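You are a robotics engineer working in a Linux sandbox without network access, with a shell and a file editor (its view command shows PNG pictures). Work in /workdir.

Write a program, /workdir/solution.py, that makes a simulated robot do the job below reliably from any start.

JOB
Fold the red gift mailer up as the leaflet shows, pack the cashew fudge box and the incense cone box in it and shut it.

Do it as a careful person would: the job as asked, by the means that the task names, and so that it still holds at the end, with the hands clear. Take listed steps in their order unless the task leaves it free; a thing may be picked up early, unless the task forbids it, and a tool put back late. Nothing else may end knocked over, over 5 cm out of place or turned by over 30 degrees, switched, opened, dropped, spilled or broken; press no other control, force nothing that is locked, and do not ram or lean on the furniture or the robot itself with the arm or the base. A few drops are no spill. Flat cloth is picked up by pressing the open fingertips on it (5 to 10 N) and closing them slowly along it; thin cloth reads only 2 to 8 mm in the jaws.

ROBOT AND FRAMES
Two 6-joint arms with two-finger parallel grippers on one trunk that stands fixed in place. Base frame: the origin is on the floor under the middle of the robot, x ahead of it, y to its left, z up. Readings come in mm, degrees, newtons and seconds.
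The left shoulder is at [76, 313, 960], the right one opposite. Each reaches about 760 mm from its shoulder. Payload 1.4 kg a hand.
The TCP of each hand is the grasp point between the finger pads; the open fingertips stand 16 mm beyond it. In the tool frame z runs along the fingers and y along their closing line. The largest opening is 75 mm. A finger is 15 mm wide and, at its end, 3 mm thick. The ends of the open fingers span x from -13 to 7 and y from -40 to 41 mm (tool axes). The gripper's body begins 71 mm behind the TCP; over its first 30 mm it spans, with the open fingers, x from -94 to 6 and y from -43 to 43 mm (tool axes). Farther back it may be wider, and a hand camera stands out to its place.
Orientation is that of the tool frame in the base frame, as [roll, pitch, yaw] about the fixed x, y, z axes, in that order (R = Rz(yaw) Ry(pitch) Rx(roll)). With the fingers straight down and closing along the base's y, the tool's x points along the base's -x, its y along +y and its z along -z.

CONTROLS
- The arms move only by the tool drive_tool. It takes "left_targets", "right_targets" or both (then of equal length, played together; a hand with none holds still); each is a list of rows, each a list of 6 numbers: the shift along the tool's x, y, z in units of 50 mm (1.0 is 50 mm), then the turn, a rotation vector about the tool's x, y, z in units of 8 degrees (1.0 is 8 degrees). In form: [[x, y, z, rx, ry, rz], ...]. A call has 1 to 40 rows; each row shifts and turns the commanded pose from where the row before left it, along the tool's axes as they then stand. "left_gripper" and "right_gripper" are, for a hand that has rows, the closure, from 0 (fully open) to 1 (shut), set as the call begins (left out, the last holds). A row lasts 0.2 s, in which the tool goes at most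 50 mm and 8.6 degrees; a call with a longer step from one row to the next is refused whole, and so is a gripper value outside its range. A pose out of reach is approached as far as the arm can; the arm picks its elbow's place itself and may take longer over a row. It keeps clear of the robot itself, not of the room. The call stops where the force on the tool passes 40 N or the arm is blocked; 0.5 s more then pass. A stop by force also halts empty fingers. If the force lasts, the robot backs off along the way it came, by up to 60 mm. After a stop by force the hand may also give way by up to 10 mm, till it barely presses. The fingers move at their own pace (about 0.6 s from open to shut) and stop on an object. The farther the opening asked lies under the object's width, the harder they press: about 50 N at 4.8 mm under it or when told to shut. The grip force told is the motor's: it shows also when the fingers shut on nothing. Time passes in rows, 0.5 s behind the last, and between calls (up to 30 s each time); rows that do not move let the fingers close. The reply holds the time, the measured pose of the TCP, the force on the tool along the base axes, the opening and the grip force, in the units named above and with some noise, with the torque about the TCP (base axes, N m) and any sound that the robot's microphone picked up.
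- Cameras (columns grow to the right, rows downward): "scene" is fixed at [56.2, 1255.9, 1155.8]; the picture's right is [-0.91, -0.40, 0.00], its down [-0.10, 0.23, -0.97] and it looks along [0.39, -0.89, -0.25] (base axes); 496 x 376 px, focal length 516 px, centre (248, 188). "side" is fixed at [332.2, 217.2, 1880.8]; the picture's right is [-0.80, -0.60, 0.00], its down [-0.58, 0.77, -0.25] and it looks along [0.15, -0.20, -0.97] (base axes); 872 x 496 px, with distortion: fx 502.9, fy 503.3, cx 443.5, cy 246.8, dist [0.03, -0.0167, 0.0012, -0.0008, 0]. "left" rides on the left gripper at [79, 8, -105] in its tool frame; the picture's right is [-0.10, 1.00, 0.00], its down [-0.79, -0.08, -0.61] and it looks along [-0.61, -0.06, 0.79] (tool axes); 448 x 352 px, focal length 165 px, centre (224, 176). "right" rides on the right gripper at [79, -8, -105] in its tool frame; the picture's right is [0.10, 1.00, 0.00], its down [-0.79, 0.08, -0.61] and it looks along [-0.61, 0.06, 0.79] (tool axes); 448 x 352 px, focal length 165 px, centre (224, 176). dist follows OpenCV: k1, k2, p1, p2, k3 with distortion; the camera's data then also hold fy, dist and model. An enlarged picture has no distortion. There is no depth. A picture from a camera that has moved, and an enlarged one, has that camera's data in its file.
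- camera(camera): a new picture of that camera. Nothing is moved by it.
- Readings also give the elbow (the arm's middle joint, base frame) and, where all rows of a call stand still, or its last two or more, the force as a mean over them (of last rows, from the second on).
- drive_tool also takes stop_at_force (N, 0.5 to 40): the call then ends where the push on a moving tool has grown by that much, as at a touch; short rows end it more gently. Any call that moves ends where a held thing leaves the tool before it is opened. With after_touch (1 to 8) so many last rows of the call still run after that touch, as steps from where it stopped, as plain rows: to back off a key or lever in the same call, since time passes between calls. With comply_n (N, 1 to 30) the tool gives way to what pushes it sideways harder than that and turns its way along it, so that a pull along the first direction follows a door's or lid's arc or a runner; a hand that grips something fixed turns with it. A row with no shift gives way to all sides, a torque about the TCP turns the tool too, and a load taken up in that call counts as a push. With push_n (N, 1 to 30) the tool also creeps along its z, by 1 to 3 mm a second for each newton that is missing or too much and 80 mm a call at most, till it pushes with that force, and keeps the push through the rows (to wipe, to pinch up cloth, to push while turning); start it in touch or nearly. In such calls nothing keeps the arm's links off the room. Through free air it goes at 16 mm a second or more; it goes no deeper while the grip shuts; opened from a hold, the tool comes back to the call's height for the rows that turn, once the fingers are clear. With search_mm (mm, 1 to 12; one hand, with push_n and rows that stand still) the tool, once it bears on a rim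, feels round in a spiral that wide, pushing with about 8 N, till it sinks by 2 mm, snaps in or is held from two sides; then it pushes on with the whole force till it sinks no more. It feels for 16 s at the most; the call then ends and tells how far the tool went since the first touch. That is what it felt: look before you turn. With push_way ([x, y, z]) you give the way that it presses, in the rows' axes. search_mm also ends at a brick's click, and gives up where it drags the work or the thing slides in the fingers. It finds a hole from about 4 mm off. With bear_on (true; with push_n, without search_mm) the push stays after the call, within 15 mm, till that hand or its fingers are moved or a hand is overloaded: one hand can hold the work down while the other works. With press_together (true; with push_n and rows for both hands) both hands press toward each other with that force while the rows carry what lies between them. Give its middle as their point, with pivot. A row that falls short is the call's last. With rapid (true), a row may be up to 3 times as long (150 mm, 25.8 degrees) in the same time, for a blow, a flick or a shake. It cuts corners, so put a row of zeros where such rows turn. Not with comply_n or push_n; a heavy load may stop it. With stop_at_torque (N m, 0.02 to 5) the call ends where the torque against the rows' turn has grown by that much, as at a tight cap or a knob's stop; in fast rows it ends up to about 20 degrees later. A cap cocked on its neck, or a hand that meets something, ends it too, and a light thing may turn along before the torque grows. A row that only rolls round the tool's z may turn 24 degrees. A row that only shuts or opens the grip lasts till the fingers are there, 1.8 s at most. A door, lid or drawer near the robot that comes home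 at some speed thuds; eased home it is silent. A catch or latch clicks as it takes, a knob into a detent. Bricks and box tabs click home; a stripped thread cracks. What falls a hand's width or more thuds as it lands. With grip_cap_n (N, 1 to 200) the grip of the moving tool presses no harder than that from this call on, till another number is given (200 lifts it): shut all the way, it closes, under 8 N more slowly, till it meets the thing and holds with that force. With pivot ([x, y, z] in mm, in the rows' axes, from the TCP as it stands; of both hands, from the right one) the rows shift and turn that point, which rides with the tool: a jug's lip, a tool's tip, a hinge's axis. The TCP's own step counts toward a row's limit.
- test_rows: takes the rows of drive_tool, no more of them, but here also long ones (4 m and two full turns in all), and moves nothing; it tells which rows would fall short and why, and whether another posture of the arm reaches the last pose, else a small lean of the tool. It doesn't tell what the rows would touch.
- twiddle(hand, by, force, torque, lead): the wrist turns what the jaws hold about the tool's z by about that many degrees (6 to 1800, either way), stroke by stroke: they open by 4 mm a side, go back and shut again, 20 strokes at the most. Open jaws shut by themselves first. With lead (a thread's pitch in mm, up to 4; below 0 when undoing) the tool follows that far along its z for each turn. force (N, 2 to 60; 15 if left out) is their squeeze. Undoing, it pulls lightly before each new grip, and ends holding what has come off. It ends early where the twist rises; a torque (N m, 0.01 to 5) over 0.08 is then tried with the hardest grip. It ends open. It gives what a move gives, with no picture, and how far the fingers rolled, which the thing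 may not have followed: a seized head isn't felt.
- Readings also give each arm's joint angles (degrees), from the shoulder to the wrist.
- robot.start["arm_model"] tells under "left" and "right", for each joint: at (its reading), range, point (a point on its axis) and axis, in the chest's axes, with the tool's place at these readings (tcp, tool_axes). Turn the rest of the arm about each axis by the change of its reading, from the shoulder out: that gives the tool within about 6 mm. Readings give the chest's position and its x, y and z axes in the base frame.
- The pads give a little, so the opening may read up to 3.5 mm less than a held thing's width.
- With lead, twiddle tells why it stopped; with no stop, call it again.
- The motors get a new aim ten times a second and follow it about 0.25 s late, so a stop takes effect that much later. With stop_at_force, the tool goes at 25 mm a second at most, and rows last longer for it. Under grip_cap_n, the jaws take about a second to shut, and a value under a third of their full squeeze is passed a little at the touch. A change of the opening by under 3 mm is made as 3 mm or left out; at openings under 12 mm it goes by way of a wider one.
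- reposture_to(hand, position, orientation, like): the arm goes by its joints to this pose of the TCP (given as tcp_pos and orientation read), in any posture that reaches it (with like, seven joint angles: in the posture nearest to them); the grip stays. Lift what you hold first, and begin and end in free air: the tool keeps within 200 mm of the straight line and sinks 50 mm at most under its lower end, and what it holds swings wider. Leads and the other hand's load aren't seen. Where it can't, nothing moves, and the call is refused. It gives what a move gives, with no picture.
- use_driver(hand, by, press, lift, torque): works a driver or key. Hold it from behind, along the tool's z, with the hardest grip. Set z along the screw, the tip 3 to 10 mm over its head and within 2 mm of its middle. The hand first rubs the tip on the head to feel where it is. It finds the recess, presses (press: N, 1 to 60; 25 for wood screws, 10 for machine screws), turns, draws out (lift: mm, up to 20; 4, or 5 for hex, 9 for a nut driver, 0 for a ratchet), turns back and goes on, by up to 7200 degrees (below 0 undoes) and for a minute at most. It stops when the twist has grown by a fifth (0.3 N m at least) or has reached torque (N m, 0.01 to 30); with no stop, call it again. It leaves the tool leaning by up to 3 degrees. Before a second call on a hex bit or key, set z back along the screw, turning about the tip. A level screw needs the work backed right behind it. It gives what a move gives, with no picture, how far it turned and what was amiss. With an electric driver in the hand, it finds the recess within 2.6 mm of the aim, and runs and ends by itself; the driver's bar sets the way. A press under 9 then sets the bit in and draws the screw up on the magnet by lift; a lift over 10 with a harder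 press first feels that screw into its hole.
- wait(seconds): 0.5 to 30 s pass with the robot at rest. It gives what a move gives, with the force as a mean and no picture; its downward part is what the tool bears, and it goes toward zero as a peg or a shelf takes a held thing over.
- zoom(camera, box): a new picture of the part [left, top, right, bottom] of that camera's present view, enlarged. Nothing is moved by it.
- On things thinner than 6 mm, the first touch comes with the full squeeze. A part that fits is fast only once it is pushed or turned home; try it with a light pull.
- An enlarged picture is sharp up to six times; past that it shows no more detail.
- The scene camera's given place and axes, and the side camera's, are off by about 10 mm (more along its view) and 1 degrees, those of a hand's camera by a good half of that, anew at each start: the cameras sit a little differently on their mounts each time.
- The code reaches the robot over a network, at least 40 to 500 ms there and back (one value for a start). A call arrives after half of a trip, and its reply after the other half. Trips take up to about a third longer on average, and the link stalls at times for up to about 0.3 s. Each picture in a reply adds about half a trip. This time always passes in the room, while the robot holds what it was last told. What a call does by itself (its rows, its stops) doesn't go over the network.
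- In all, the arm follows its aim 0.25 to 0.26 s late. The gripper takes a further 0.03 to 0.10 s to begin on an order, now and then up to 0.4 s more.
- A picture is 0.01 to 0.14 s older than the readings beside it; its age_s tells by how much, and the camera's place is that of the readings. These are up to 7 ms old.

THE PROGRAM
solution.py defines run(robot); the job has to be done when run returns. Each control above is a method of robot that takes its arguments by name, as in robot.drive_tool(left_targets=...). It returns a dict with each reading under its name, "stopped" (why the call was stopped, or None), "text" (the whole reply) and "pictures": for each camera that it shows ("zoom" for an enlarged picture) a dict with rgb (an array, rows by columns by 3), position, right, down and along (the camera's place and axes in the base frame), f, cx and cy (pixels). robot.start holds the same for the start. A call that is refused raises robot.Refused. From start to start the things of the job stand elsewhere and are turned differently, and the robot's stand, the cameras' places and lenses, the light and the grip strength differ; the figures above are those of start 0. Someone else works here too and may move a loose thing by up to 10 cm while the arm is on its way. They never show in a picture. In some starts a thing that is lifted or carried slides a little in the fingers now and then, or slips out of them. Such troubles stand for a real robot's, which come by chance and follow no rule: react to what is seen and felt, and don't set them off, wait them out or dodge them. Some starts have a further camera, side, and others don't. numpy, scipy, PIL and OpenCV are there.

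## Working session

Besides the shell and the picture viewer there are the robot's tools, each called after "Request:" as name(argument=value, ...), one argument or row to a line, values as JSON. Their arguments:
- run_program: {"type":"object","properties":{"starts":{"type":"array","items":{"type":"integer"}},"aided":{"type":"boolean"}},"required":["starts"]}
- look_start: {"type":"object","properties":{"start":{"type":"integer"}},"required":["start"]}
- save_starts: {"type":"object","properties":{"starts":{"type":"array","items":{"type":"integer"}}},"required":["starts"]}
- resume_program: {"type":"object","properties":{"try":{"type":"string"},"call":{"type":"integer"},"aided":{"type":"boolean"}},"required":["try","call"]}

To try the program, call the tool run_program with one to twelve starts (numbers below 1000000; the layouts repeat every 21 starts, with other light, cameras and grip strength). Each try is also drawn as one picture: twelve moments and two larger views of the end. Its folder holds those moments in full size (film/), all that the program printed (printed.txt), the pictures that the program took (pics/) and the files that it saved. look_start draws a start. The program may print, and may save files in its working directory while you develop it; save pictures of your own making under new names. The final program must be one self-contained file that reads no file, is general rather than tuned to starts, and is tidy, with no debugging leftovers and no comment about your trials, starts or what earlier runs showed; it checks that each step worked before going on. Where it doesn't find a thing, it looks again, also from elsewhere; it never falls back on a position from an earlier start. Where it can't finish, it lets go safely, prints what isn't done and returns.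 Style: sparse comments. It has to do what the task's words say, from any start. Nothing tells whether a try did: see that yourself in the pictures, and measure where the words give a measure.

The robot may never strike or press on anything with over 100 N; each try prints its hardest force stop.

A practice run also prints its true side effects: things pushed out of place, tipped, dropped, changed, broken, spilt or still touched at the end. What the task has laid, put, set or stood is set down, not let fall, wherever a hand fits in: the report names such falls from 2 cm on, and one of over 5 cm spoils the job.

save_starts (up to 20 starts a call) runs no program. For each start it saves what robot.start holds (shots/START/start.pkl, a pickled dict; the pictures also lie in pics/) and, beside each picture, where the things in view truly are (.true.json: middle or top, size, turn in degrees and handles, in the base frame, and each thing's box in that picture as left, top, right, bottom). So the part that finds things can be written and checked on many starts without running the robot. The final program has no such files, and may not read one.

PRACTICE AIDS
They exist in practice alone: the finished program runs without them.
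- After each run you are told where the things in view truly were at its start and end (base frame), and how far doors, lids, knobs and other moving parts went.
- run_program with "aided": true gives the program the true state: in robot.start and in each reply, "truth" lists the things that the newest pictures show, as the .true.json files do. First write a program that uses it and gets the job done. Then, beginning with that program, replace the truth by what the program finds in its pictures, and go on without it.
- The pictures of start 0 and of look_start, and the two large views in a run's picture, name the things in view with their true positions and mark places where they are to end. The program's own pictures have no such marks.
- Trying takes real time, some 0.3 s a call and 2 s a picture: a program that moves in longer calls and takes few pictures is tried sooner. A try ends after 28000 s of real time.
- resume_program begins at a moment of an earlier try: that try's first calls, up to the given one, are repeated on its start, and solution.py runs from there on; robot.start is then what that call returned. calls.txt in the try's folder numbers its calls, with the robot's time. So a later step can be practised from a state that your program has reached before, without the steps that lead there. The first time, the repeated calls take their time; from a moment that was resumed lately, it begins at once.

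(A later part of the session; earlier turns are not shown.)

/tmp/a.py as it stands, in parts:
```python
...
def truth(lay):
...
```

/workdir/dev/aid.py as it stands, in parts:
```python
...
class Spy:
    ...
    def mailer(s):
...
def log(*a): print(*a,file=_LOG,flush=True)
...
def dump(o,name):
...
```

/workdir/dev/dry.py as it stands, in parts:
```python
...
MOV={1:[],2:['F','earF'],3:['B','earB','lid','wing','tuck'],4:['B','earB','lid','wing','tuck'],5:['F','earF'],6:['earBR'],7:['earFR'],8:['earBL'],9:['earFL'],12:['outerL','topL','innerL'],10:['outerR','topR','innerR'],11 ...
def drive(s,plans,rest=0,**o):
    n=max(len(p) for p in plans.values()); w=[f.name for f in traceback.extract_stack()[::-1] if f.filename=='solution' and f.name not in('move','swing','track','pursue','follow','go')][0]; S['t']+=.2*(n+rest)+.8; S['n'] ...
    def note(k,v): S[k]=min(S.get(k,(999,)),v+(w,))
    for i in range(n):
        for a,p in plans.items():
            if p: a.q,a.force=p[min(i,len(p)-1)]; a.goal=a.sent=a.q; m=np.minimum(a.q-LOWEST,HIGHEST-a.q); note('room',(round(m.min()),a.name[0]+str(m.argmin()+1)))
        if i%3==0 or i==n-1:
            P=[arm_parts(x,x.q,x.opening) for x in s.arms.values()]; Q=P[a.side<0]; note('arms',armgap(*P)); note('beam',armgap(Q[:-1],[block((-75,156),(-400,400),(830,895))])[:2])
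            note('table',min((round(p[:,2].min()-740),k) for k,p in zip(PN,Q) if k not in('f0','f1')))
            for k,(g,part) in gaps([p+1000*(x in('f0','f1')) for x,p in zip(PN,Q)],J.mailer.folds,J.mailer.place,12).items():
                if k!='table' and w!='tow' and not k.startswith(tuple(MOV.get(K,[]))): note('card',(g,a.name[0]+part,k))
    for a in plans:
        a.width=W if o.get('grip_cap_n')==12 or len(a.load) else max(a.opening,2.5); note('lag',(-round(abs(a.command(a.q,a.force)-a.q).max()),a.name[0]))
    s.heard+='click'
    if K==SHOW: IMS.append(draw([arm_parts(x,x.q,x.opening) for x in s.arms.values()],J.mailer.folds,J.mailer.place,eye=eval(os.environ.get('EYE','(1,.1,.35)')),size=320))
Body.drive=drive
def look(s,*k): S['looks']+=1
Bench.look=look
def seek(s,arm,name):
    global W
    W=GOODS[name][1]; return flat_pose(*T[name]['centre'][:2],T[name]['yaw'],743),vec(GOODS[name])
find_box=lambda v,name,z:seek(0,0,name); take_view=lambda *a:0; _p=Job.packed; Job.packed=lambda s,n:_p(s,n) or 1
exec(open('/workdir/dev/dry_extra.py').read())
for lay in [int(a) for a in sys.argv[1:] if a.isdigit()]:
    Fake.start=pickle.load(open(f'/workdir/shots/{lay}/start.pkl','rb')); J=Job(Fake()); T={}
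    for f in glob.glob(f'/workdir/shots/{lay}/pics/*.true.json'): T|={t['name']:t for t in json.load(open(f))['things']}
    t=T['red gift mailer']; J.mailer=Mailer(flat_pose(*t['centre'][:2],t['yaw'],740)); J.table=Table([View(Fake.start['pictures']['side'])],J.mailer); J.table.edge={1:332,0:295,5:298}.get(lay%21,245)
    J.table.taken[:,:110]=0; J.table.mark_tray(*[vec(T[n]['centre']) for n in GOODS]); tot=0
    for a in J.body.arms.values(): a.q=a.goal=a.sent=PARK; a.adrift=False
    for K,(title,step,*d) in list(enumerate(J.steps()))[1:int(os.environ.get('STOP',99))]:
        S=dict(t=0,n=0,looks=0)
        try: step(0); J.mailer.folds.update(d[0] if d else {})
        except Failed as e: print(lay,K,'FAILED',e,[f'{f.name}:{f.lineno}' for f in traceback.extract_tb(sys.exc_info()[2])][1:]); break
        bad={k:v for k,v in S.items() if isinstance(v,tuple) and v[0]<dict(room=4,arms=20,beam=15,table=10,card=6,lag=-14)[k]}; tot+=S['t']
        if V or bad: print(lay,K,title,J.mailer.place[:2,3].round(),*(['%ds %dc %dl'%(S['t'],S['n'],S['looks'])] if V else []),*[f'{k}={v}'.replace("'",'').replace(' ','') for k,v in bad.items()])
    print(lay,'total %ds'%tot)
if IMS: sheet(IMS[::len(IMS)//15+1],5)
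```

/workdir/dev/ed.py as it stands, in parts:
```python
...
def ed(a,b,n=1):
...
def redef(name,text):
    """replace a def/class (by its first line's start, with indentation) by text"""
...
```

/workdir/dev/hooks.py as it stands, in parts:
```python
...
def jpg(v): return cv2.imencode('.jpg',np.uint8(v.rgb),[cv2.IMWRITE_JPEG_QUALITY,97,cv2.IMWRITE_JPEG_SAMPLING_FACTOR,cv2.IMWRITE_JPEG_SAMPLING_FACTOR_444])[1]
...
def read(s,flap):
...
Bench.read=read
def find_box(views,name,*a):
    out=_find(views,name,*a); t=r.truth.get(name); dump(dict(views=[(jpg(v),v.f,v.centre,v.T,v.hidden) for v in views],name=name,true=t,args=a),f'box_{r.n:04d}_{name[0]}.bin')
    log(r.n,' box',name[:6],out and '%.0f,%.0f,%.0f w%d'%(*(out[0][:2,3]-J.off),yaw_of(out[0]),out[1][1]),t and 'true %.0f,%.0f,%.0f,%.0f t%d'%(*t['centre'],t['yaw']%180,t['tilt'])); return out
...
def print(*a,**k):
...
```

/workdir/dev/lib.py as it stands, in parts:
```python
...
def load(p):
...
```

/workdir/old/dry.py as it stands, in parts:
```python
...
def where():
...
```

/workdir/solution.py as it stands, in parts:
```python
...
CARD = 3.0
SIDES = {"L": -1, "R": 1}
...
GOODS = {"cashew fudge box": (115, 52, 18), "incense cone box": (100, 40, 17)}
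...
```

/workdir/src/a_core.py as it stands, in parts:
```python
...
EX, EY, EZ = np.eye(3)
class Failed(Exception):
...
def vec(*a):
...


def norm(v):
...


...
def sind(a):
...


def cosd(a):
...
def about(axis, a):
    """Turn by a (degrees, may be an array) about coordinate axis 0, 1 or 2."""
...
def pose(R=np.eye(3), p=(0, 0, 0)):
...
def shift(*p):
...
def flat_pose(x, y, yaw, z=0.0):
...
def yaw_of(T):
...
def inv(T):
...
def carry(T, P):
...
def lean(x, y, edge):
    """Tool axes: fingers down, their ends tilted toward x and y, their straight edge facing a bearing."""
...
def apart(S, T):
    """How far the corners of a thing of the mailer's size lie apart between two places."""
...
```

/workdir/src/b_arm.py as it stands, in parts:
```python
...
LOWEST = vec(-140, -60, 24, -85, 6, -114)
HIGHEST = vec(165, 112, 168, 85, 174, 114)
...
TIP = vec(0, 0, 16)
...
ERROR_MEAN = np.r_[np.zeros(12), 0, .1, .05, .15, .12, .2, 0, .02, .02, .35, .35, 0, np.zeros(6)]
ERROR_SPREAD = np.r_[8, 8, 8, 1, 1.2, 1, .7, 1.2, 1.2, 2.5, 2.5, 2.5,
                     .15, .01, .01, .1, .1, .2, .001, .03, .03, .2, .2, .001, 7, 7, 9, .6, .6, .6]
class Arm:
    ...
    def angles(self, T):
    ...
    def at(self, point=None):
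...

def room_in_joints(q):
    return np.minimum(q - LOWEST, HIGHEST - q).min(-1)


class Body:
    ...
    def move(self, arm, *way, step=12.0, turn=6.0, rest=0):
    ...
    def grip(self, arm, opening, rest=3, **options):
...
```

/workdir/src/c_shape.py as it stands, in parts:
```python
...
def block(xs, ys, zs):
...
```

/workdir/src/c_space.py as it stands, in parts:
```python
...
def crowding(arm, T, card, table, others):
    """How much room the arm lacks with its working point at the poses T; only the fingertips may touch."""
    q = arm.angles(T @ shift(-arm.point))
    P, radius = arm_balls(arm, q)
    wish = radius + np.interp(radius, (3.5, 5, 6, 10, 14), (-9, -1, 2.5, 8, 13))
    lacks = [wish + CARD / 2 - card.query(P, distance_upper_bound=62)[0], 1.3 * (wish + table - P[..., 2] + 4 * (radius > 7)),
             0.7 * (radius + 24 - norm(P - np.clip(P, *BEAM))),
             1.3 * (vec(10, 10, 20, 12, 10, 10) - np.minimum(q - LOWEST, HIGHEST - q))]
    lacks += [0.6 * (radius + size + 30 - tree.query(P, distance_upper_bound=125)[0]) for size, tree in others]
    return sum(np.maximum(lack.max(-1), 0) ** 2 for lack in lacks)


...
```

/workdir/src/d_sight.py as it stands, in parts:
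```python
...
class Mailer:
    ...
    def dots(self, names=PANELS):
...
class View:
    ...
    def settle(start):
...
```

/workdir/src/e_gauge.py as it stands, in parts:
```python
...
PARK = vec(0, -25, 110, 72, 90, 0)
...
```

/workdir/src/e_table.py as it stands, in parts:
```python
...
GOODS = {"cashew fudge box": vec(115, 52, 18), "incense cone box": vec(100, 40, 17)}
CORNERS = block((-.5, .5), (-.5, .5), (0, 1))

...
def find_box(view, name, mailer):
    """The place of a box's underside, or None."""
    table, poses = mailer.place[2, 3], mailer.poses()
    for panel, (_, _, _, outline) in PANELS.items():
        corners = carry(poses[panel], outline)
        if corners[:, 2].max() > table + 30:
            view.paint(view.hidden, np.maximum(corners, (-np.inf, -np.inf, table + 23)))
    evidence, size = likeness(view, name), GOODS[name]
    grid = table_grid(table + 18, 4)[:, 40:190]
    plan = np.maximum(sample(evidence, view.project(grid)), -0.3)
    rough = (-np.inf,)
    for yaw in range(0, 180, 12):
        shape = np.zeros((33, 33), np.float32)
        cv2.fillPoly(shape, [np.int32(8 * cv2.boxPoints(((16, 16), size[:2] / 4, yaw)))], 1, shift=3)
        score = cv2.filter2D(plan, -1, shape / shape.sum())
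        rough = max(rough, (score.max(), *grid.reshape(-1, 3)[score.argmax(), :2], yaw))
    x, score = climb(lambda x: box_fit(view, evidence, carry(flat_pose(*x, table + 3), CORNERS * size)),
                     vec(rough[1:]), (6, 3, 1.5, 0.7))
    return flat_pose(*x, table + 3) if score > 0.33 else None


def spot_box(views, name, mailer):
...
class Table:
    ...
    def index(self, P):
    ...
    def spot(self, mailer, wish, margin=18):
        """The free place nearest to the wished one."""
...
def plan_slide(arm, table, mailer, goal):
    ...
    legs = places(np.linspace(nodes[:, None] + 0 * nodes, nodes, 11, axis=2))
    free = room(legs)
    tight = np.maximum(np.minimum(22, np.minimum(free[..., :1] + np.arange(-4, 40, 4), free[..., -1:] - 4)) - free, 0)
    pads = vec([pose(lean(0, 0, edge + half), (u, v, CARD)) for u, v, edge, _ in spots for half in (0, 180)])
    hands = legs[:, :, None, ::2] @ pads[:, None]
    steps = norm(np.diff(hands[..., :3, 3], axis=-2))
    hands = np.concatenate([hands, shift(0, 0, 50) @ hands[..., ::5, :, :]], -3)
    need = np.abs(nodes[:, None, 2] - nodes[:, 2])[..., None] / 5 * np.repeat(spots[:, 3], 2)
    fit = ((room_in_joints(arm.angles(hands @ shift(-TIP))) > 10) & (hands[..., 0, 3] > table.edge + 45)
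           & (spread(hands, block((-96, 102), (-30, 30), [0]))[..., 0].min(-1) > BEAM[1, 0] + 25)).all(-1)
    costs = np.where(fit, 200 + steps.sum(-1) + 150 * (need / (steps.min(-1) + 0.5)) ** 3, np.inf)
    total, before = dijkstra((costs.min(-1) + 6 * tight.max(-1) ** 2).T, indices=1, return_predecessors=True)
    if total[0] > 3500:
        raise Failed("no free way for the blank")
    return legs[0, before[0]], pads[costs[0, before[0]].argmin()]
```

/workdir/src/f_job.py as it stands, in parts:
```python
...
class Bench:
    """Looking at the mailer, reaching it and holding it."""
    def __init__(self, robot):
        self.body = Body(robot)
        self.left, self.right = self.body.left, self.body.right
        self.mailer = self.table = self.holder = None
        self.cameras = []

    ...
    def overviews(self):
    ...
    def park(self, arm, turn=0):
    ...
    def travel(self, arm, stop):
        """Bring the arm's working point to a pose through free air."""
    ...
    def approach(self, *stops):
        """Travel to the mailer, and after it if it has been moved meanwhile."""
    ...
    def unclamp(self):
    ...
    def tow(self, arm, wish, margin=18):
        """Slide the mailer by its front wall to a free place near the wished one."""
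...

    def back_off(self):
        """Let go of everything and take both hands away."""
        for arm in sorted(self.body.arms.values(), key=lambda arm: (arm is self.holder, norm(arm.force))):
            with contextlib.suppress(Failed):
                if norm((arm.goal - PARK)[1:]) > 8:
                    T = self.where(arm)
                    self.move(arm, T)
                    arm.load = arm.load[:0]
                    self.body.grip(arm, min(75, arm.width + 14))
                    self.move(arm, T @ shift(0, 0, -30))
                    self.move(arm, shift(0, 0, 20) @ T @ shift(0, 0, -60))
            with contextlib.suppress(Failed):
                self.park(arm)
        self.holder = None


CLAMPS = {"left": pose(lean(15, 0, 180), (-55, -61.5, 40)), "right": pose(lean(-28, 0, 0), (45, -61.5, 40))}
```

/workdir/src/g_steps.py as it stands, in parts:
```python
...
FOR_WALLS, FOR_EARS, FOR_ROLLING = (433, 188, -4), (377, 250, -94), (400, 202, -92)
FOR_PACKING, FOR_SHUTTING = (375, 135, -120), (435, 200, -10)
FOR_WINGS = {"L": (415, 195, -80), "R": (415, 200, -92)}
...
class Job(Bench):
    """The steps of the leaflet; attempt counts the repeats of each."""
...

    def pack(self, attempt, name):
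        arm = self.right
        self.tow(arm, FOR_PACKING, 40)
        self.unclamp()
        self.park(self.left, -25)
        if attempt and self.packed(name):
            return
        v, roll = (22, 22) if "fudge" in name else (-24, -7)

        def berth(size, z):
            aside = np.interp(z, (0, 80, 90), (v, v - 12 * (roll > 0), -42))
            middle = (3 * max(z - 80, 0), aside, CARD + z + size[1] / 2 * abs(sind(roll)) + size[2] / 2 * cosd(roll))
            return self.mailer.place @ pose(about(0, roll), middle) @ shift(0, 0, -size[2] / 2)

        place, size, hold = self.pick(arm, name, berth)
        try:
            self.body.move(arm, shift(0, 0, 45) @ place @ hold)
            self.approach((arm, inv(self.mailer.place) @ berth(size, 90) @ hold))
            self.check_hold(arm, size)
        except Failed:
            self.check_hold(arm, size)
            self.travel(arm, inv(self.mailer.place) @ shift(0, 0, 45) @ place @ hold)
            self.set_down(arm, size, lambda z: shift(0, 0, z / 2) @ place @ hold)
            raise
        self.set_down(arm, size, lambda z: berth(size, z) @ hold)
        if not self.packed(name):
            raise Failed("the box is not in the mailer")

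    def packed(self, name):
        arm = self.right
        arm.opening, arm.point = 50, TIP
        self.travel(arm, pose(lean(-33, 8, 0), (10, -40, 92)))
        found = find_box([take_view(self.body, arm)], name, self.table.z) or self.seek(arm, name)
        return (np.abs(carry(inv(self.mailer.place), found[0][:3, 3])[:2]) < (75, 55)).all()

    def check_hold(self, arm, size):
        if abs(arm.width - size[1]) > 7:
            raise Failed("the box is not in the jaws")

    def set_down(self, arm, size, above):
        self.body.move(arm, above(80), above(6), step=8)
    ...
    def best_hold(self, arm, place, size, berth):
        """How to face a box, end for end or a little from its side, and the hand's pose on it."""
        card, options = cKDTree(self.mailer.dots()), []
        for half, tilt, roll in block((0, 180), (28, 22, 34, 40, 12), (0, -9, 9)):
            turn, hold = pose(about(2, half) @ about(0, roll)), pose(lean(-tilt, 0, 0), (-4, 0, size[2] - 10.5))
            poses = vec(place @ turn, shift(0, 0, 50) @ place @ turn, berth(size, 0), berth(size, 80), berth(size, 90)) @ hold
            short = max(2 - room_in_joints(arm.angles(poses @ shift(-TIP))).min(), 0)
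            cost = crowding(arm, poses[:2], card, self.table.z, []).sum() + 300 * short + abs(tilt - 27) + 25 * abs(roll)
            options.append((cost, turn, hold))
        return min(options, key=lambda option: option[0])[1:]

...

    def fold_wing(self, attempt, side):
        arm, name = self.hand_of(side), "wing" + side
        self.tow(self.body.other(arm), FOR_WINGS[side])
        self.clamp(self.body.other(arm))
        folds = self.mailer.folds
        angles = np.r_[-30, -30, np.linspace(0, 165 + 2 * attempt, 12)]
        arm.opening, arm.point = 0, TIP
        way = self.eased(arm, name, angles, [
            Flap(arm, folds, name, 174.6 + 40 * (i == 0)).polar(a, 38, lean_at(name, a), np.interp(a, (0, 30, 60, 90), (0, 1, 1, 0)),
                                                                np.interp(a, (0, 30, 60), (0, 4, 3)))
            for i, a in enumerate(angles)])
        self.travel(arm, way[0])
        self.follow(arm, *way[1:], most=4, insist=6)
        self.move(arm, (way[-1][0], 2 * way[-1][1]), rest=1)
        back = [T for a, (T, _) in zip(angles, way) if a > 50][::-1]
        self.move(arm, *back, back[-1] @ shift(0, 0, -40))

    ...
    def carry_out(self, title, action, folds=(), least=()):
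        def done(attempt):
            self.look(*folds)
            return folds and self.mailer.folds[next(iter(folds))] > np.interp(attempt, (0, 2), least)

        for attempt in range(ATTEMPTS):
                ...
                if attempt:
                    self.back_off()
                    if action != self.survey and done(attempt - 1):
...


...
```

```bash
cd /workdir && cat > /tmp/e.py <<'E'
exec(open('/workdir/dev/ed.py').read())
s=open('/workdir/src/g_steps.py').read()
a=s.index("    def pack(self, attempt, name):"); b=s.index("    def fold_wing(")
s=s[:a]+'''    def pack(self, attempt, name):
        arm = self.right
        self.unclamp()
        self.park(self.left, -25)
        place = self.seek(name)
        if self.is_packed(name, place, attempt):
            return
        self.make_room(name, place)
        place, hold = self.pick(name, place)
        try:
            self.body.move(arm, shift(0, 0, 45) @ place @ hold)
            self.approach((arm, self.berth(name, 90) @ hold))
            self.set_down(name, lambda z: self.mailer.place @ self.berth(name, z) @ hold)
        except Failed:
            self.check_hold(name)
            self.travel(arm, inv(self.mailer.place) @ shift(0, 0, 45) @ place @ hold)
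            self.set_down(name, lambda z: shift(0, 0, z / 2) @ place @ hold)
            raise
        place = self.peer_in(name)
        if not self.is_packed(name, self.seek(name) if place is None else place, attempt + 1):
            raise Failed("the box does not lie well in the mailer")

    def berth(self, name, z):
        """A box's place in the mailer, z above where it is let go: the first at the back, the second before it."""
        size, u, v, floor, roll = GOODS[name], 8, 22, CARD, 22
        if name != FIRST:
            v, roll = np.clip(self.laid[:, 1].min() - 25, -29, -23), -7
            if self.laid[:, 1].min() < -11:
                (u, v, _), floor, roll = np.clip(self.laid.mean(0), (-25, -15, 0), (25, 2, 0)), CARD + GOODS[FIRST][2], 0
        middle = (u + 3 * max(z - 80, 0), np.interp(z, (0, 80, 90), (v, min(v, 10), -42)),
                  floor + z + size[1] / 2 * abs(sind(roll)) + size[2] / 2 * cosd(roll))
        return pose(about(0, roll), middle) @ shift(0, 0, -size[2] / 2)

    def over_mailer(self, place, margin=0):
        return (np.abs(carry(inv(self.mailer.place), place[:3, 3])[:2]) < vec(75, 52) + margin).all()

    def is_packed(self, name, place, attempt):
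        corners = carry(inv(self.mailer.place) @ place, CORNERS * GOODS[name])
        if name == FIRST:
            self.laid = corners
        tidy = np.abs(corners[:, 0]).max() < 95 and corners[:, 1].min() > (-14 if name == FIRST else -60)
        return self.over_mailer(place) and (tidy or attempt > 2)

    def peer_in(self, name):
        self.right.opening, self.right.point = 75, TIP
        self.travel(self.right, pose(lean(-25, 0, -90), (35, -55, 115)))
        return find_box(take_view(self.body, self.right), name, self.mailer)

    def seek(self, name):
        for turn in (0, 35, -30):
            self.park(self.right, turn)
            place = find_box(take_view(self.body, self.right), name, self.mailer)
            if place is None:
                place = spot_box(self.overviews()[::-1] + [take_view(self.body, self.left)], name, self.mailer)
            if place is None or self.over_mailer(place, 30):
                with contextlib.suppress(Failed):
                    near = self.peer_in(name)
                    place = place if near is None else near
            if place is not None:
                return place
        raise Failed("the box is not to be seen")

    def best_hold(self, name, place, mailer):
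        """The cost of the best way to take a box, how to face it and the hand's pose on it."""
        arm, card, options = self.right, cKDTree(mailer.dots()), []
        arm.opening, arm.point = GOODS[name][1] + (14 if self.over_mailer(place) else 23), TIP
        berths = mailer.place @ vec([self.berth(name, z) for z in (0, 80, 90)])
        for half, tilt, roll in block((0, 180), (28, 22, 34, 40, 12), (0, -9, 9)):
            turn, hold = pose(about(2, half) @ about(0, roll)), pose(lean(-tilt, 0, 0), (-4, 0, GOODS[name][2] - 10.5))
            poses = np.r_[[place @ turn, shift(0, 0, 50) @ place @ turn], berths] @ hold
            short = np.maximum(vec(4, 4, 16, 4, 4, 4) - room_at_joints(arm.angles(poses @ shift(-TIP))), 0).max()
            cost = crowding(arm, poses[:2], card, self.table.z, []).sum() + 6 * short ** 2
            options.append((cost + abs(tilt - 27) + 25 * abs(roll), turn, hold))
        return min(options, key=lambda option: option[0])

    def make_room(self, name, place):
        """Bring the mailer to where the right hand reaches it and has room to take the box."""
        if not self.over_mailer(place):
            spots = [self.table.spot(self.mailer, wish) for wish in FOR_PACKING] + [self.mailer.place]
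            costs = [self.best_hold(name, place, Mailer(spot, self.mailer.folds))[0] for spot in spots]
            best = spots[np.argmin(costs + np.r_[[60] * len(FOR_PACKING), 0])]
            self.tow(self.left, (*best[:2, 3], yaw_of(best)), 12)
            self.unclamp()
            self.park(self.left, -25)

    def pick(self, name, place):
        """Take a box across its width; gives its place and the hand's pose on it."""
        arm = self.right
        for _ in range(5):
            before, (_, turn, hold) = place, self.best_hold(name, place, self.mailer)
            self.travel(arm, inv(self.mailer.place) @ shift(0, 0, 45) @ place @ turn @ hold)
            place = find_box(take_view(self.body, arm), name, self.mailer)
            place = self.seek(name) if place is None else place
            place = min(place, place @ flat_pose(0, 0, 180), key=lambda T: apart(T, before))
            if apart(place, before) < 25 and norm(arm.at() - place[:3, 3]) < 80:
                break
        else:
            raise Failed("the box is not where it was seen")
        place = place @ turn
        for z in (25, 0):
            self.body.move(arm, shift(0, 0, z) @ place @ hold, step=8)
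            self.body.settle(arm, 1.5, 3)
        self.body.grip(arm, 0, 8, grip_cap_n=12)
        balls = block(np.linspace(-0.4, 0.4, 5), (-0.27, 0.27), (0.25, 0.75)) * GOODS[name]
        arm.load = np.c_[carry(shift(TIP) @ inv(hold), balls), [12] * len(balls)]
        self.check_hold(name)
        return place, hold

    def check_hold(self, name):
        if not len(self.right.load) or abs(self.right.width - GOODS[name][1]) > 7:
            raise Failed("the box is not in the jaws")

    def set_down(self, name, above):
        arm = self.right
        self.check_hold(name)
        self.body.move(arm, above(80), above(8), step=8)
        self.body.settle(arm, 1.5, 3)
        self.body.move(arm, (above(0), -3 * EZ), step=3)
        arm.load = arm.load[:0]
        self.body.grip(arm, GOODS[name][1] + 6, 4, grip_cap_n=200)
        self.body.move(arm, above(80), above(90), step=9)

'''+s[b:]
open('/workdir/src/g_steps.py','w').write(s)
ed("FOR_PACKING, FOR_SHUTTING = (375, 135, -120), (435, 200, -10)","FOR_PACKING = [(x, y, turn) for turn in (-120, -105, -135) for x, y in ((375, 125), (365, 150), (345, 175), (330, 195))]\nFOR_SHUTTING = (435, 200, -10)")
ed("CORNERS = block","FIRST = next(iter(GOODS))\nCORNERS = block")
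ed("score > 0.33","score > 0.29")
redef('room_in_joints','''
def room_in_joints(q):
    return np.minimum(q - LOWEST, HIGHEST - q)
''')
ed("room_at_joints","room_in_joints")
ed("1.3 * (vec(10, 10, 20, 12, 10, 10) - np.minimum(q - LOWEST, HIGHEST - q))","1.3 * (vec(10, 10, 20, 12, 10, 10) - room_in_joints(q))")
ed("((room_in_joints(arm.angles(hands @ shift(-TIP))) > 10)","((room_in_joints(arm.angles(hands @ shift(-TIP))).min(-1) > 10)")
ed("self.mailer = self.table = self.holder = None","self.mailer = self.table = self.holder = self.laid = None")
redef('back_off','''
    def back_off(self):
        """Let go of everything and take both hands away."""
        arms = sorted(self.body.arms.values(), key=lambda arm: (arm is self.holder, norm(arm.force)))
        busy = [arm for arm in arms if norm((arm.goal - PARK)[1:]) > 8]
        for arm in busy + [arm for arm in arms if arm not in busy]:
            with contextlib.suppress(Failed):
                if arm in busy:
                    T = self.where(arm)
                    self.move(arm, T)
                    arm.load = arm.load[:0]
                    self.body.grip(arm, min(75, arm.width + 14))
                    self.move(arm, T @ shift(0, 0, -30))
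                    self.move(arm, shift(0, 0, 20) @ T @ shift(0, 0, -60))
            with contextlib.suppress(Failed):
                self.park(arm)
        self.holder = None
''')
s=open('/workdir/dev/dry.py').read()
a=s.index('def look(s'); b=s.index("exec(open('/workdir/dev/dry_extra")
s=s[:a]+'''def look(s,*k):
    S['looks']+=1
    if PERT and sys._getframe(1).f_code.co_name in('tow','slide_blank'): s.mailer.place=s.mailer.place@flat_pose(*RNG.normal(size=3)*(4,4,1.5))
Bench.look=look; PERT=int(os.environ.get('PERT',0))
def find_box(v,name,m):
    global W
    W=GOODS[name][1]
    if name in IN: return m.place@shift(8,27 if name==FIRST else -25,3)
    return flat_pose(*T[name]['centre'][:2],T[name]['yaw'],743)
take_view=lambda *a:0; _sd=Job.set_down; Job.set_down=lambda s,n,a:(_sd(s,n,a),IN.add(n))
_bh=Job.best_hold; _pick=Job.pick
def pick(s,n,p):
    c,t,h=_bh(s,n,p,s.mailer)
    if V or c>150: print(lay,'pick cost %.0f tilt %.0f'%(c,np.degrees(np.arccos(-h[2,2]))),s.mailer.place[:2,3].round(),round(yaw_of(s.mailer.place)))
    return _pick(s,n,p)
Job.pick=pick; FROM=int(os.environ.get('FROM',1))
'''+s[b:]
s=s.replace("a.adrift=False\n","a.adrift=False\n    RNG=np.random.default_rng(PERT+100*lay); IN=set()\n    for a in J.body.arms.values(): a.error=ERROR_MEAN+bool(PERT)*.7*ERROR_SPREAD*RNG.normal(size=30)\n")
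s=s.replace("        try: step(0);","        if K<FROM:\n            J.mailer.folds.update(d[0] if d else {}); J.mailer.place=J.table.spot(J.mailer,FOR_WALLS if K<6 else FOR_ROLLING); IN|={FIRST} if K==14 else set(); J.laid=shift(0,27,0)[:3,3]+CORNERS*GOODS[FIRST]; continue\n        try: step(0);")
s=s.replace("print(lay,'total %ds'%tot)","if V: print(lay,'total %ds'%tot)")
open('/workdir/dev/dry.py','w').write(s)
s=open('/workdir/dev/hooks.py').read()
a=s.index('def find_box('); b=s.index('def drive(')
s=s[:a]+'''def find_box(v,name,m):
    t=r.truth.get(name); dump(dict(views=[(jpg(v),v.f,v.centre,v.T,v.hidden)],name=name,true=t,mailer=m),f'box_{r.n:04d}_{name[0]}.bin'); out=_find(v,name,m)
    if out is None or not t: log(r.n,' box',name[0],None); return out
    Tt=flat_pose(*(t['centre'][:2]+vec(J.off)),t['yaw'],740); D=inv(Tt)@out; U=inv(m.place)@Tt
    log(r.n,' box',name[0],'err %.0f,%.0f,%.0f'%(*D[:2,3],(yaw_of(D)+90)%180-90),*(['in %.0f,%.0f,%.0f z%d t%d'%(*U[:2,3],(yaw_of(U)+90)%180-90,t['centre'][2]-740,t['tilt'])] if norm(U[:2,3])<120 else [])); return out
'''+s[b:]
open('/workdir/dev/hooks.py','w').write(s)
E
python3 /tmp/e.py && (FROM=14 STOP=16 python3 dev/dry.py 0 1 2 3 4 5 6 7 8 9 -v > /tmp/a.txt 2>&1 & FROM=14 STOP=16 python3 dev/dry.py 10 11 12 13 14 15 16 17 18 19  > /tmp/b.txt 2>&1; wait; grep -v total /tmp/a.txt | cut -c1-170; cat /tmp/b.txt | cut -c1-170)
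```

```text
0 pick cost 1 tilt 28 [400. 202.] -92
0 14 pack the cashew fudge box [400. 202.] 42s 12c 1l card=(1,rf2,tuck,travel)
0 pick cost 13 tilt 40 [400. 202.] -92
0 15 pack the incense cone box [400. 202.] 42s 12c 1l room=(2,r4,travel) card=(-20,rj5,tuck,set_down)
1 pick cost 1 tilt 28 [406. 202.] -92
1 14 pack the cashew fudge box [406. 202.] 37s 12c 1l card=(1,rf2,tuck,travel)
1 pick cost 13 tilt 40 [406. 202.] -92
1 15 pack the incense cone box [406. 202.] 38s 12c 1l card=(-20,rj5,tuck,set_down)
2 pick cost 1 tilt 28 [400. 202.] -92
2 14 pack the cashew fudge box [400. 202.] 35s 12c 1l card=(1,rf2,tuck,travel)
2 pick cost 13 tilt 40 [400. 202.] -92
2 15 pack the incense cone box [400. 202.] 37s 12c 1l card=(-20,rj5,tuck,set_down)
3 pick cost 1 tilt 28 [400. 202.] -92
3 14 pack the cashew fudge box [400. 202.] 41s 12c 1l card=(1,rf2,tuck,travel)
3 pick cost 13 tilt 40 [400. 202.] -92
3 15 pack the incense cone box [400. 202.] 37s 12c 1l card=(-20,rj5,tuck,set_down)
4 pick cost 1 tilt 28 [400. 202.] -92
4 14 pack the cashew fudge box [400. 202.] 39s 12c 1l card=(1,rf2,tuck,travel)
4 pick cost 13 tilt 40 [400. 202.] -92
4 15 pack the incense cone box [400. 202.] 39s 12c 1l card=(-20,rj5,tuck,set_down)
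5 pick cost 1 tilt 28 [400. 202.] -92
5 14 pack the cashew fudge box [400. 202.] 36s 12c 1l card=(1,rf2,tuck,travel)
5 pick cost 13 tilt 40 [400. 202.] -92
5 15 pack the incense cone box [400. 202.] 38s 12c 1l card=(-20,rj5,tuck,set_down)
6 pick cost 1 tilt 28 [400. 202.] -92
6 14 pack the cashew fudge box [400. 202.] 37s 12c 1l card=(1,rf2,tuck,travel)
6 pick cost 13 tilt 40 [400. 202.] -92
6 15 pack the incense cone box [400. 202.] 38s 12c 1l card=(-20,rj5,tuck,set_down)
7 pick cost 1 tilt 28 [400. 202.] -92
7 14 pack the cashew fudge box [400. 202.] 36s 12c 1l card=(1,rf2,tuck,travel)
7 pick cost 13 tilt 40 [400. 202.] -92
7 15 pack the incense cone box [400. 202.] 39s 12c 1l card=(-20,rj5,tuck,set_down)
8 pick cost 1 tilt 28 [400. 202.] -92
8 14 pack the cashew fudge box [400. 202.] 40s 12c 1l card=(1,rf2,tuck,travel)
8 pick cost 13 tilt 40 [400. 202.] -92
8 15 pack the incense cone box [400. 202.] 40s 12c 1l room=(2,r6,travel) card=(-20,rj5,tuck,set_down)
9 pick cost 1 tilt 28 [400. 202.] -92
9 14 pack the cashew fudge box [400. 202.] 35s 12c 1l card=(1,rf2,tuck,travel)
9 pick cost 13 tilt 40 [400. 202.] -92
9 15 pack the incense cone box [400. 202.] 39s 12c 1l card=(-20,rj5,tuck,set_down)
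10 14 pack the cashew fudge box [400. 202.] card=(1,rf2,tuck,travel)
10 15 pack the incense cone box [400. 202.] card=(-20,rj5,tuck,set_down)
11 14 pack the cashew fudge box [400. 202.] card=(1,rf2,tuck,travel)
11 15 pack the incense cone box [400. 202.] card=(-20,rj5,tuck,set_down)
12 14 pack the cashew fudge box [400. 202.] card=(1,rf2,tuck,travel)
12 15 pack the incense cone box [400. 202.] card=(-20,rj5,tuck,set_down)
13 14 pack the cashew fudge box [400. 202.] card=(1,rf2,tuck,travel)
13 15 pack the incense cone box [400. 202.] card=(-20,rj5,tuck,set_down)
14 14 pack the cashew fudge box [400. 202.] card=(1,rf2,tuck,travel)
14 15 pack the incense cone box [400. 202.] card=(-20,rj5,tuck,set_down)
15 14 pack the cashew fudge box [400. 202.] card=(1,rf2,tuck,travel)
15 15 pack the incense cone box [400. 202.] room=(3,r6,travel) card=(-20,rj5,tuck,set_down)
16 14 pack the cashew fudge box [400. 202.] card=(1,rf2,tuck,travel)
16 15 pack the incense cone box [400. 202.] card=(-20,rj5,tuck,set_down)
17 14 pack the cashew fudge box [400. 202.] card=(1,rf2,tuck,travel)
17 15 pack the incense cone box [400. 202.] card=(-20,rj5,tuck,set_down)
18 14 pack the cashew fudge box [400. 202.] card=(1,rf2,tuck,travel)
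18 15 pack the incense cone box [400. 202.] card=(-20,rj5,tuck,set_down)
19 14 pack the cashew fudge box [400. 202.] card=(1,rf2,tuck,travel)
19 15 pack the incense cone box [400. 202.] card=(-20,rj5,tuck,set_down)
```

```bash
cd /workdir && cat > /tmp/e.py <<'E'
exec(open('/workdir/dev/ed.py').read())
ed("(35, -55, 115)","(35, -72, 120)")
ed("cost = crowding(arm, poses[:2], card, self.table.z, []).sum() + 6 * short ** 2","cost = crowding(arm, poses, card, self.table.z, []).sum() + 6 * short ** 2")
E
python3 /tmp/e.py && sed -i 's/J.mailer.place=J.table.spot(J.mailer,FOR_WALLS if K<6 else FOR_ROLLING);/J.mailer=J.mailer.bent(**({"B":90,"F":90} if K>12 else {})); J.mailer.place=J.table.spot(J.mailer,FOR_WALLS if K<6 else FOR_ROLLING);/; s/if V or c>150: print/if V or c>0: print/' dev/dry.py && (FROM=14 STOP=16 python3 dev/dry.py 0 1 2 3 4 5 6 7 8 9 > /tmp/a.txt 2>&1 & FROM=14 STOP=16 python3 dev/dry.py 10 11 12 13 14 15 16 17 18 19  > /tmp/b.txt 2>&1; wait; cat /tmp/a.txt /tmp/b.txt | cut -c1-170| sed 's/pack the//; s/pick cost//' | awk '{k=$1; if(k!=p)printf "\n"; else printf " | "; p=k; printf "%s",$0}')
```

```text
 | 0  164 tilt 28 [400. 202.] -92 | 0 15 FAILED a place is beyond the left arm's reach ['pack:1661', 'make_room:1735', 'tow:1355', 'move:372', 'track:369', 'reach:241']
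1  164 tilt 28 [406. 202.] -92 | 1 15 FAILED a place is beyond the left arm's reach ['pack:1661', 'make_room:1735', 'tow:1355', 'move:372', 'track:369', 'reach:241']
2  164 tilt 28 [400. 202.] -92 | 2 15 FAILED a place is beyond the left arm's reach ['pack:1661', 'make_room:1735', 'tow:1355', 'move:372', 'track:369', 'reach:241']
3  164 tilt 28 [400. 202.] -92 | 3 15 FAILED a place is beyond the left arm's reach ['pack:1661', 'make_room:1735', 'tow:1355', 'move:372', 'track:369', 'reach:241']
4  164 tilt 28 [400. 202.] -92 | 4 15 FAILED a place is beyond the left arm's reach ['pack:1661', 'make_room:1735', 'tow:1355', 'move:372', 'track:369', 'reach:241']
5  164 tilt 28 [400. 202.] -92 | 5 15 FAILED a place is beyond the left arm's reach ['pack:1661', 'make_room:1735', 'tow:1355', 'move:372', 'track:369', 'reach:241']
6  164 tilt 28 [400. 202.] -92 | 6 15 FAILED a place is beyond the left arm's reach ['pack:1661', 'make_room:1735', 'tow:1355', 'move:372', 'track:369', 'reach:241']
7  164 tilt 28 [400. 202.] -92 | 7 15 FAILED a place is beyond the left arm's reach ['pack:1661', 'make_room:1735', 'tow:1355', 'move:372', 'track:369', 'reach:241']
8  164 tilt 28 [400. 202.] -92 | 8 15 FAILED a place is beyond the left arm's reach ['pack:1661', 'make_room:1735', 'tow:1355', 'move:372', 'track:369', 'reach:241']
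9  164 tilt 28 [400. 202.] -92 | 9 15 FAILED a place is beyond the left arm's reach ['pack:1661', 'make_room:1735', 'tow:1355', 'move:372', 'track:369', 'reach:241']
10  164 tilt 28 [400. 202.] -92 | 10 15 FAILED a place is beyond the left arm's reach ['pack:1661', 'make_room:1735', 'tow:1355', 'move:372', 'track:369', 'reach:241']
11  164 tilt 28 [400. 202.] -92 | 11 15 FAILED a place is beyond the left arm's reach ['pack:1661', 'make_room:1735', 'tow:1355', 'move:372', 'track:369', 'reach:241']
12  164 tilt 28 [400. 202.] -92 | 12 15 FAILED a place is beyond the left arm's reach ['pack:1661', 'make_room:1735', 'tow:1355', 'move:372', 'track:369', 'reach:241']
13  164 tilt 28 [400. 202.] -92 | 13 15 FAILED a place is beyond the left arm's reach ['pack:1661', 'make_room:1735', 'tow:1355', 'move:372', 'track:369', 'reach:241']
14  164 tilt 28 [400. 202.] -92 | 14 15 FAILED a place is beyond the left arm's reach ['pack:1661', 'make_room:1735', 'tow:1355', 'move:372', 'track:369', 'reach:241']
15  164 tilt 28 [400. 202.] -92 | 15 15 FAILED a place is beyond the left arm's reach ['pack:1661', 'make_room:1735', 'tow:1355', 'move:372', 'track:369', 'reach:241']
16  164 tilt 28 [400. 202.] -92 | 16 15 FAILED a place is beyond the left arm's reach ['pack:1661', 'make_room:1735', 'tow:1355', 'move:372', 'track:369', 'reach:241']
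17  164 tilt 28 [400. 202.] -92 | 17 15 FAILED a place is beyond the left arm's reach ['pack:1661', 'make_room:1735', 'tow:1355', 'move:372', 'track:369', 'reach:241']
18  164 tilt 28 [400. 202.] -92 | 18 15 FAILED a place is beyond the left arm's reach ['pack:1661', 'make_room:1735', 'tow:1355', 'move:372', 'track:369', 'reach:241']
19  164 tilt 28 [400. 202.] -92 | 19 15 FAILED a place is beyond the left arm's reach ['pack:1661', 'make_room:1735', 'tow:1355', 'move:372', 'track:369', 'reach:241']
```

```bash
cd /workdir && cat > /tmp/v.py <<'E'
exec(open('/workdir/dev/lib.py').read())
J=load('081_start5/ck_14_*'); J.table.z=740; J.left.error=ERROR_MEAN.copy(); J.right.error=ERROR_MEAN.copy(); arm=J.right
folds={n+s:a for s in SIDES for n,a in LOCKED.items()}|{'F':90,'B':90,'lid':2}; J.laid=vec(0,27,0)+CORNERS*GOODS[FIRST]
for turn in (-92,-105,-120,-135):
  for x,y in ((400,200),(375,125),(365,150),(345,175),(330,195),(380,175),(400,150)):
    m=Mailer(flat_pose(x,y,turn,740),folds); card=cKDTree(m.dots()); out=[]
    for name in GOODS:
        arm.opening=GOODS[name][1]+6; c=[]
        for tilt in (12,22,28,34,40):
            hold=pose(lean(-tilt, 0, 0), (-4, 0, GOODS[name][2] - 10.5)); P=m.place@vec([J.berth(name,z) for z in (0,80,90)])@hold
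            short=np.maximum(vec(4,4,16,4,4,4)-room_in_joints(arm.angles(P@shift(-TIP))),0).max()
            c.append(int(crowding(arm,P,card,740,[]).sum()+6*short**2))
        out.append(c)
    print(turn,x,y,*out,[int(room_in_joints(a.angles(m.place@CLAMPS[a.name]@shift(-TIP))).min()) for a in (J.left,J.right)])
E
python3 /tmp/v.py
```

```text
-92 400 200 [6674, 88, 21, 24, 25] [19063, 9270, 5538, 1188, 864] [29, 48]
-92 375 125 [24, 23, 21, 24, 25] [3892, 1289, 1267, 1197, 1082] [36, 66]
-92 365 150 [24, 23, 21, 24, 25] [5765, 1102, 1080, 1017, 895] [31, 65]
-92 345 175 [24, 23, 21, 24, 25] [7008, 893, 856, 788, 687] [25, 64]
-92 330 195 [963, 23, 21, 24, 25] [8801, 1379, 701, 634, 544] [21, 64]
-92 380 175 [1605, 23, 21, 24, 25] [10687, 4234, 1057, 991, 865] [34, 60]
-92 400 150 [32, 23, 21, 24, 25] [9489, 3758, 1295, 1217, 1095] [39, 61]
-105 400 200 [10658, 2662, 21, 24, 25] [18155, 7699, 3185, 266, 213] [13, 48]
-105 375 125 [24, 23, 21, 24, 25] [2819, 446, 423, 380, 306] [29, 67]
-105 365 150 [40, 23, 21, 24, 25] [4707, 330, 309, 272, 213] [25, 68]
-105 345 175 [2538, 23, 21, 24, 25] [6027, 203, 189, 159, 213] [20, 66]
-105 330 195 [4475, 23, 21, 24, 25] [8010, 173, 118, 143, 213] [16, 63]
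-105 380 175 [4610, 23, 21, 24, 25] [9939, 2643, 299, 261, 213] [19, 61]
-105 400 150 [2706, 23, 21, 24, 25] [8514, 765, 443, 396, 318] [23, 64]
-120 400 200 [16768, 6186, 492, 24, 25] [17459, 6535, 1804, 143, 213] [-3, 42]
-120 375 125 [192, 23, 21, 24, 25] [1434, 55, 89, 143, 213] [11, 70]
-120 365 150 [3470, 23, 21, 24, 25] [3900, 55, 89, 143, 213] [6, 67]
-120 345 175 [6582, 23, 22, 42, 39] [5579, 55, 89, 143, 213] [2, 62]
-120 330 195 [9135, 179, 117, 227, 228] [7594, 59, 89, 143, 214] [-1, 57]
-120 380 175 [9093, 186, 21, 24, 25] [9423, 641, 89, 143, 213] [1, 56]
-120 400 150 [6547, 23, 21, 24, 25] [7793, 70, 89, 143, 213] [5, 61]
-135 400 200 [25252, 11492, 6022, 199, 25] [17158, 6726, 1868, 143, 213] [-19, 30]
-135 375 125 [5003, 23, 20, 27, 33] [884, 68, 114, 143, 213] [-5, 65]
-135 365 150 [8371, 49, 35, 99, 121] [3619, 87, 149, 143, 213] [-9, 59]
-135 345 175 [11700, 3484, 221, 485, 593] [5732, 112, 200, 220, 382] [-14, 52]
-135 330 195 [15308, 5980, 894, 789, 1203] [7497, 139, 339, 509, 765] [-17, 46]
-135 380 175 [15139, 5468, 62, 23, 25] [9215, 560, 150, 143, 213] [-14, 47]
-135 400 150 [11599, 2839, 20, 23, 25] [7549, 68, 106, 143, 213] [-11, 53]
```

```bash
cd /workdir && cat > /tmp/e.py <<'E'
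exec(open('/workdir/dev/ed.py').read())
redef('best_hold','''
    def best_hold(self, name, place, mailer):
        """The cost of the best way to take a box and to pack it, how to face the box and the hand's pose on it."""
        arm, (_, width, height), options = self.right, GOODS[name], []
        card, berths = cKDTree(mailer.dots()), mailer.place @ vec([self.berth(name, z) for z in (0, 80, 90)])

        def cost(poses, gap):
            arm.opening, arm.point = width + gap, TIP
            short = np.maximum(vec(4, 4, 16, 4, 4, 4) - room_in_joints(arm.angles(poses @ shift(-TIP))), 0).max()
            return crowding(arm, poses, card, self.table.z, []).sum() + 6 * short ** 2

        for tilt in (28, 22, 34, 40, 12):
            hold = pose(lean(-tilt, 0, 0), (-4, 0, height - 10.5))
            packing = cost(berths @ hold, 6) + abs(tilt - 27)
            for half, roll in np.ndindex(2, 3):
                turn, roll = about(2, 180 * half), 9 * roll - 9
                poses = shift([(0, 0, 0), (0, 0, 50)]) @ place @ pose(turn @ about(0, roll))
                taking = cost(poses @ hold, 14 if self.over_mailer(place) else 23) + 25 * abs(roll)
                options.append((packing + 2 * taking, pose(turn @ about(0, roll)), hold))
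        return min(options, key=lambda option: option[0])
''')
ed('''            self.tow(self.left, (*best[:2, 3], yaw_of(best)), 12)''','''            self.tow(self.right, (*best[:2, 3], yaw_of(best)), 12)''')
ed("[(x, y, turn) for turn in (-120, -105, -135) for x, y in ((375, 125), (365, 150), (345, 175), (330, 195))]","[(x, y, turn) for turn in (-120, -110, -130) for x, y in ((375, 135), (360, 160), (345, 185), (385, 180))]")
E
python3 /tmp/e.py && (FROM=14 STOP=17 python3 dev/dry.py 0 1 2 3 4 5 6 7 8 9 > /tmp/a.txt 2>&1 & FROM=14 STOP=17 python3 dev/dry.py 10 11 12 13 14 15 16 17 18 19  > /tmp/b.txt 2>&1; wait; cat /tmp/a.txt /tmp/b.txt | cut -c1-170| sed 's/pack the//; s/pick cost//' | awk '{k=$1; if(k!=p)printf "\n"; else printf " | "; p=k; printf "%s",$0}')
```

```text
 | 0  22 tilt 28 [400. 202.] -92 | 0  60 tilt 22 [402. 135.] -130 | 0 15  incense cone box [402. 135.] room=(2,r4,travel) card=(3,rf2,F,set_down)
1  22 tilt 28 [406. 202.] -92 | 1  150 tilt 34 [438. 185.] -130 | 1 15  incense cone box [438. 185.] card=(0,rf2,F,set_down)
2  22 tilt 28 [400. 202.] -92 | 2  60 tilt 22 [360. 160.] -130 | 2 15  incense cone box [360. 160.] beam=(-6,cam,let_go) card=(3,rf2,F,set_down) | 2 16 fold the left wing [415. 195.] beam=(-6,cam,pinch)
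3  22 tilt 28 [400. 202.] -92 | 3  60 tilt 22 [360. 160.] -130 | 3 15  incense cone box [360. 160.] room=(2,r4,travel) beam=(-6,cam,let_go) card=(3,rf2,F,set_down) | 3 16 fold the left wing [415. 195.] beam=(-6,cam,pinch)
4  22 tilt 28 [400. 202.] -92 | 4  60 tilt 22 [360. 160.] -130 | 4 15  incense cone box [360. 160.] beam=(-6,cam,let_go) card=(3,rf2,F,set_down) | 4 16 fold the left wing [415. 195.] beam=(-6,cam,pinch)
5  22 tilt 28 [400. 202.] -92 | 5  60 tilt 22 [405. 135.] -130 | 5 15  incense cone box [405. 135.] card=(3,rf2,F,set_down)
6  22 tilt 28 [400. 202.] -92 | 6  60 tilt 22 [360. 160.] -130 | 6 15  incense cone box [360. 160.] beam=(-6,cam,let_go) card=(3,rf2,F,set_down) | 6 16 fold the left wing [415. 195.] beam=(-6,cam,pinch)
7  22 tilt 28 [400. 202.] -92 | 7  60 tilt 22 [360. 172.] -130 | 7 15  incense cone box [360. 172.] beam=(-6,cam,let_go) card=(3,rf2,F,set_down) | 7 16 fold the left wing [415. 195.] arms=(14,f2,j5,travel) beam=(-6,cam,pinch)
8  22 tilt 28 [400. 202.] -92 | 8  60 tilt 22 [360. 160.] -130 | 8 15  incense cone box [360. 160.] room=(2,r4,travel) beam=(-6,cam,let_go) card=(3,rf2,F,set_down) | 8 16 fold the left wing [415. 195.] beam=(-6,cam,pinch)
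9  22 tilt 28 [400. 202.] -92 | 9  60 tilt 22 [360. 160.] -130 | 9 15  incense cone box [360. 160.] room=(3,r4,travel) beam=(-6,cam,let_go) card=(3,rf2,F,set_down) | 9 16 fold the left wing [415. 195.] beam=(-6,cam,pinch)
10  22 tilt 28 [400. 202.] -92 | 10  60 tilt 22 [360. 160.] -130 | 10 15  incense cone box [360. 160.] beam=(-6,cam,let_go) card=(-2,rf2,tuck,travel) | 10 16 fold the left wing [415. 195.] beam=(-6,cam,pinch)
11  22 tilt 28 [400. 202.] -92 | 11  60 tilt 22 [360. 160.] -130 | 11 15  incense cone box [360. 160.] beam=(-6,cam,let_go) card=(3,rf2,F,set_down) | 11 16 fold the left wing [415. 195.] beam=(-6,cam,pinch)
12  22 tilt 28 [400. 202.] -92 | 12  60 tilt 22 [360. 160.] -130 | 12 15  incense cone box [360. 160.] beam=(-6,cam,let_go) card=(3,rf2,F,set_down) | 12 16 fold the left wing [415. 195.] beam=(-6,cam,pinch)
13  22 tilt 28 [400. 202.] -92 | 13  60 tilt 22 [360. 160.] -130 | 13 15  incense cone box [360. 160.] beam=(-6,cam,let_go) card=(3,rf2,F,set_down) | 13 16 fold the left wing [415. 195.] beam=(-6,cam,pinch)
14  22 tilt 28 [400. 202.] -92 | 14  67 tilt 22 [348. 185.] -120 | 14 15  incense cone box [348. 185.] beam=(3,cam,let_go) card=(3,rf2,F,set_down) | 14 16 fold the left wing [415. 195.] arms=(18,f2,j5,travel) beam=(3,cam,pinch)
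15  22 tilt 28 [400. 202.] -92 | 15  60 tilt 22 [360. 160.] -130 | 15 15  incense cone box [360. 160.] room=(2,r6,travel) beam=(-6,cam,let_go) card=(3,rf2,F,set_down) | 15 16 fold the left wing [415. 195.] beam=(-6,cam,pinch)
16  22 tilt 28 [400. 202.] -92 | 16  60 tilt 22 [360. 160.] -130 | 16 15  incense cone box [360. 160.] beam=(-6,cam,let_go) card=(3,rf2,F,set_down) | 16 16 fold the left wing [415. 195.] beam=(-6,cam,pinch)
17  22 tilt 28 [400. 202.] -92 | 17  60 tilt 22 [360. 160.] -130 | 17 15  incense cone box [360. 160.] beam=(-6,cam,let_go) card=(3,rf2,F,set_down) | 17 16 fold the left wing [415. 195.] beam=(-6,cam,pinch)
18  22 tilt 28 [400. 202.] -92 | 18  60 tilt 22 [360. 160.] -130 | 18 15  incense cone box [360. 160.] room=(2,r4,travel) beam=(-6,cam,let_go) card=(3,rf2,F,set_down) | 18 16 fold the left wing [415. 195.] beam=(-6,cam,pinch)
19  22 tilt 28 [400. 202.] -92 | 19  60 tilt 22 [360. 160.] -130 | 19 15  incense cone box [360. 160.] beam=(-6,cam,let_go) card=(3,rf2,F,set_down) | 19 16 fold the left wing [415. 195.] beam=(-6,cam,pinch)
```

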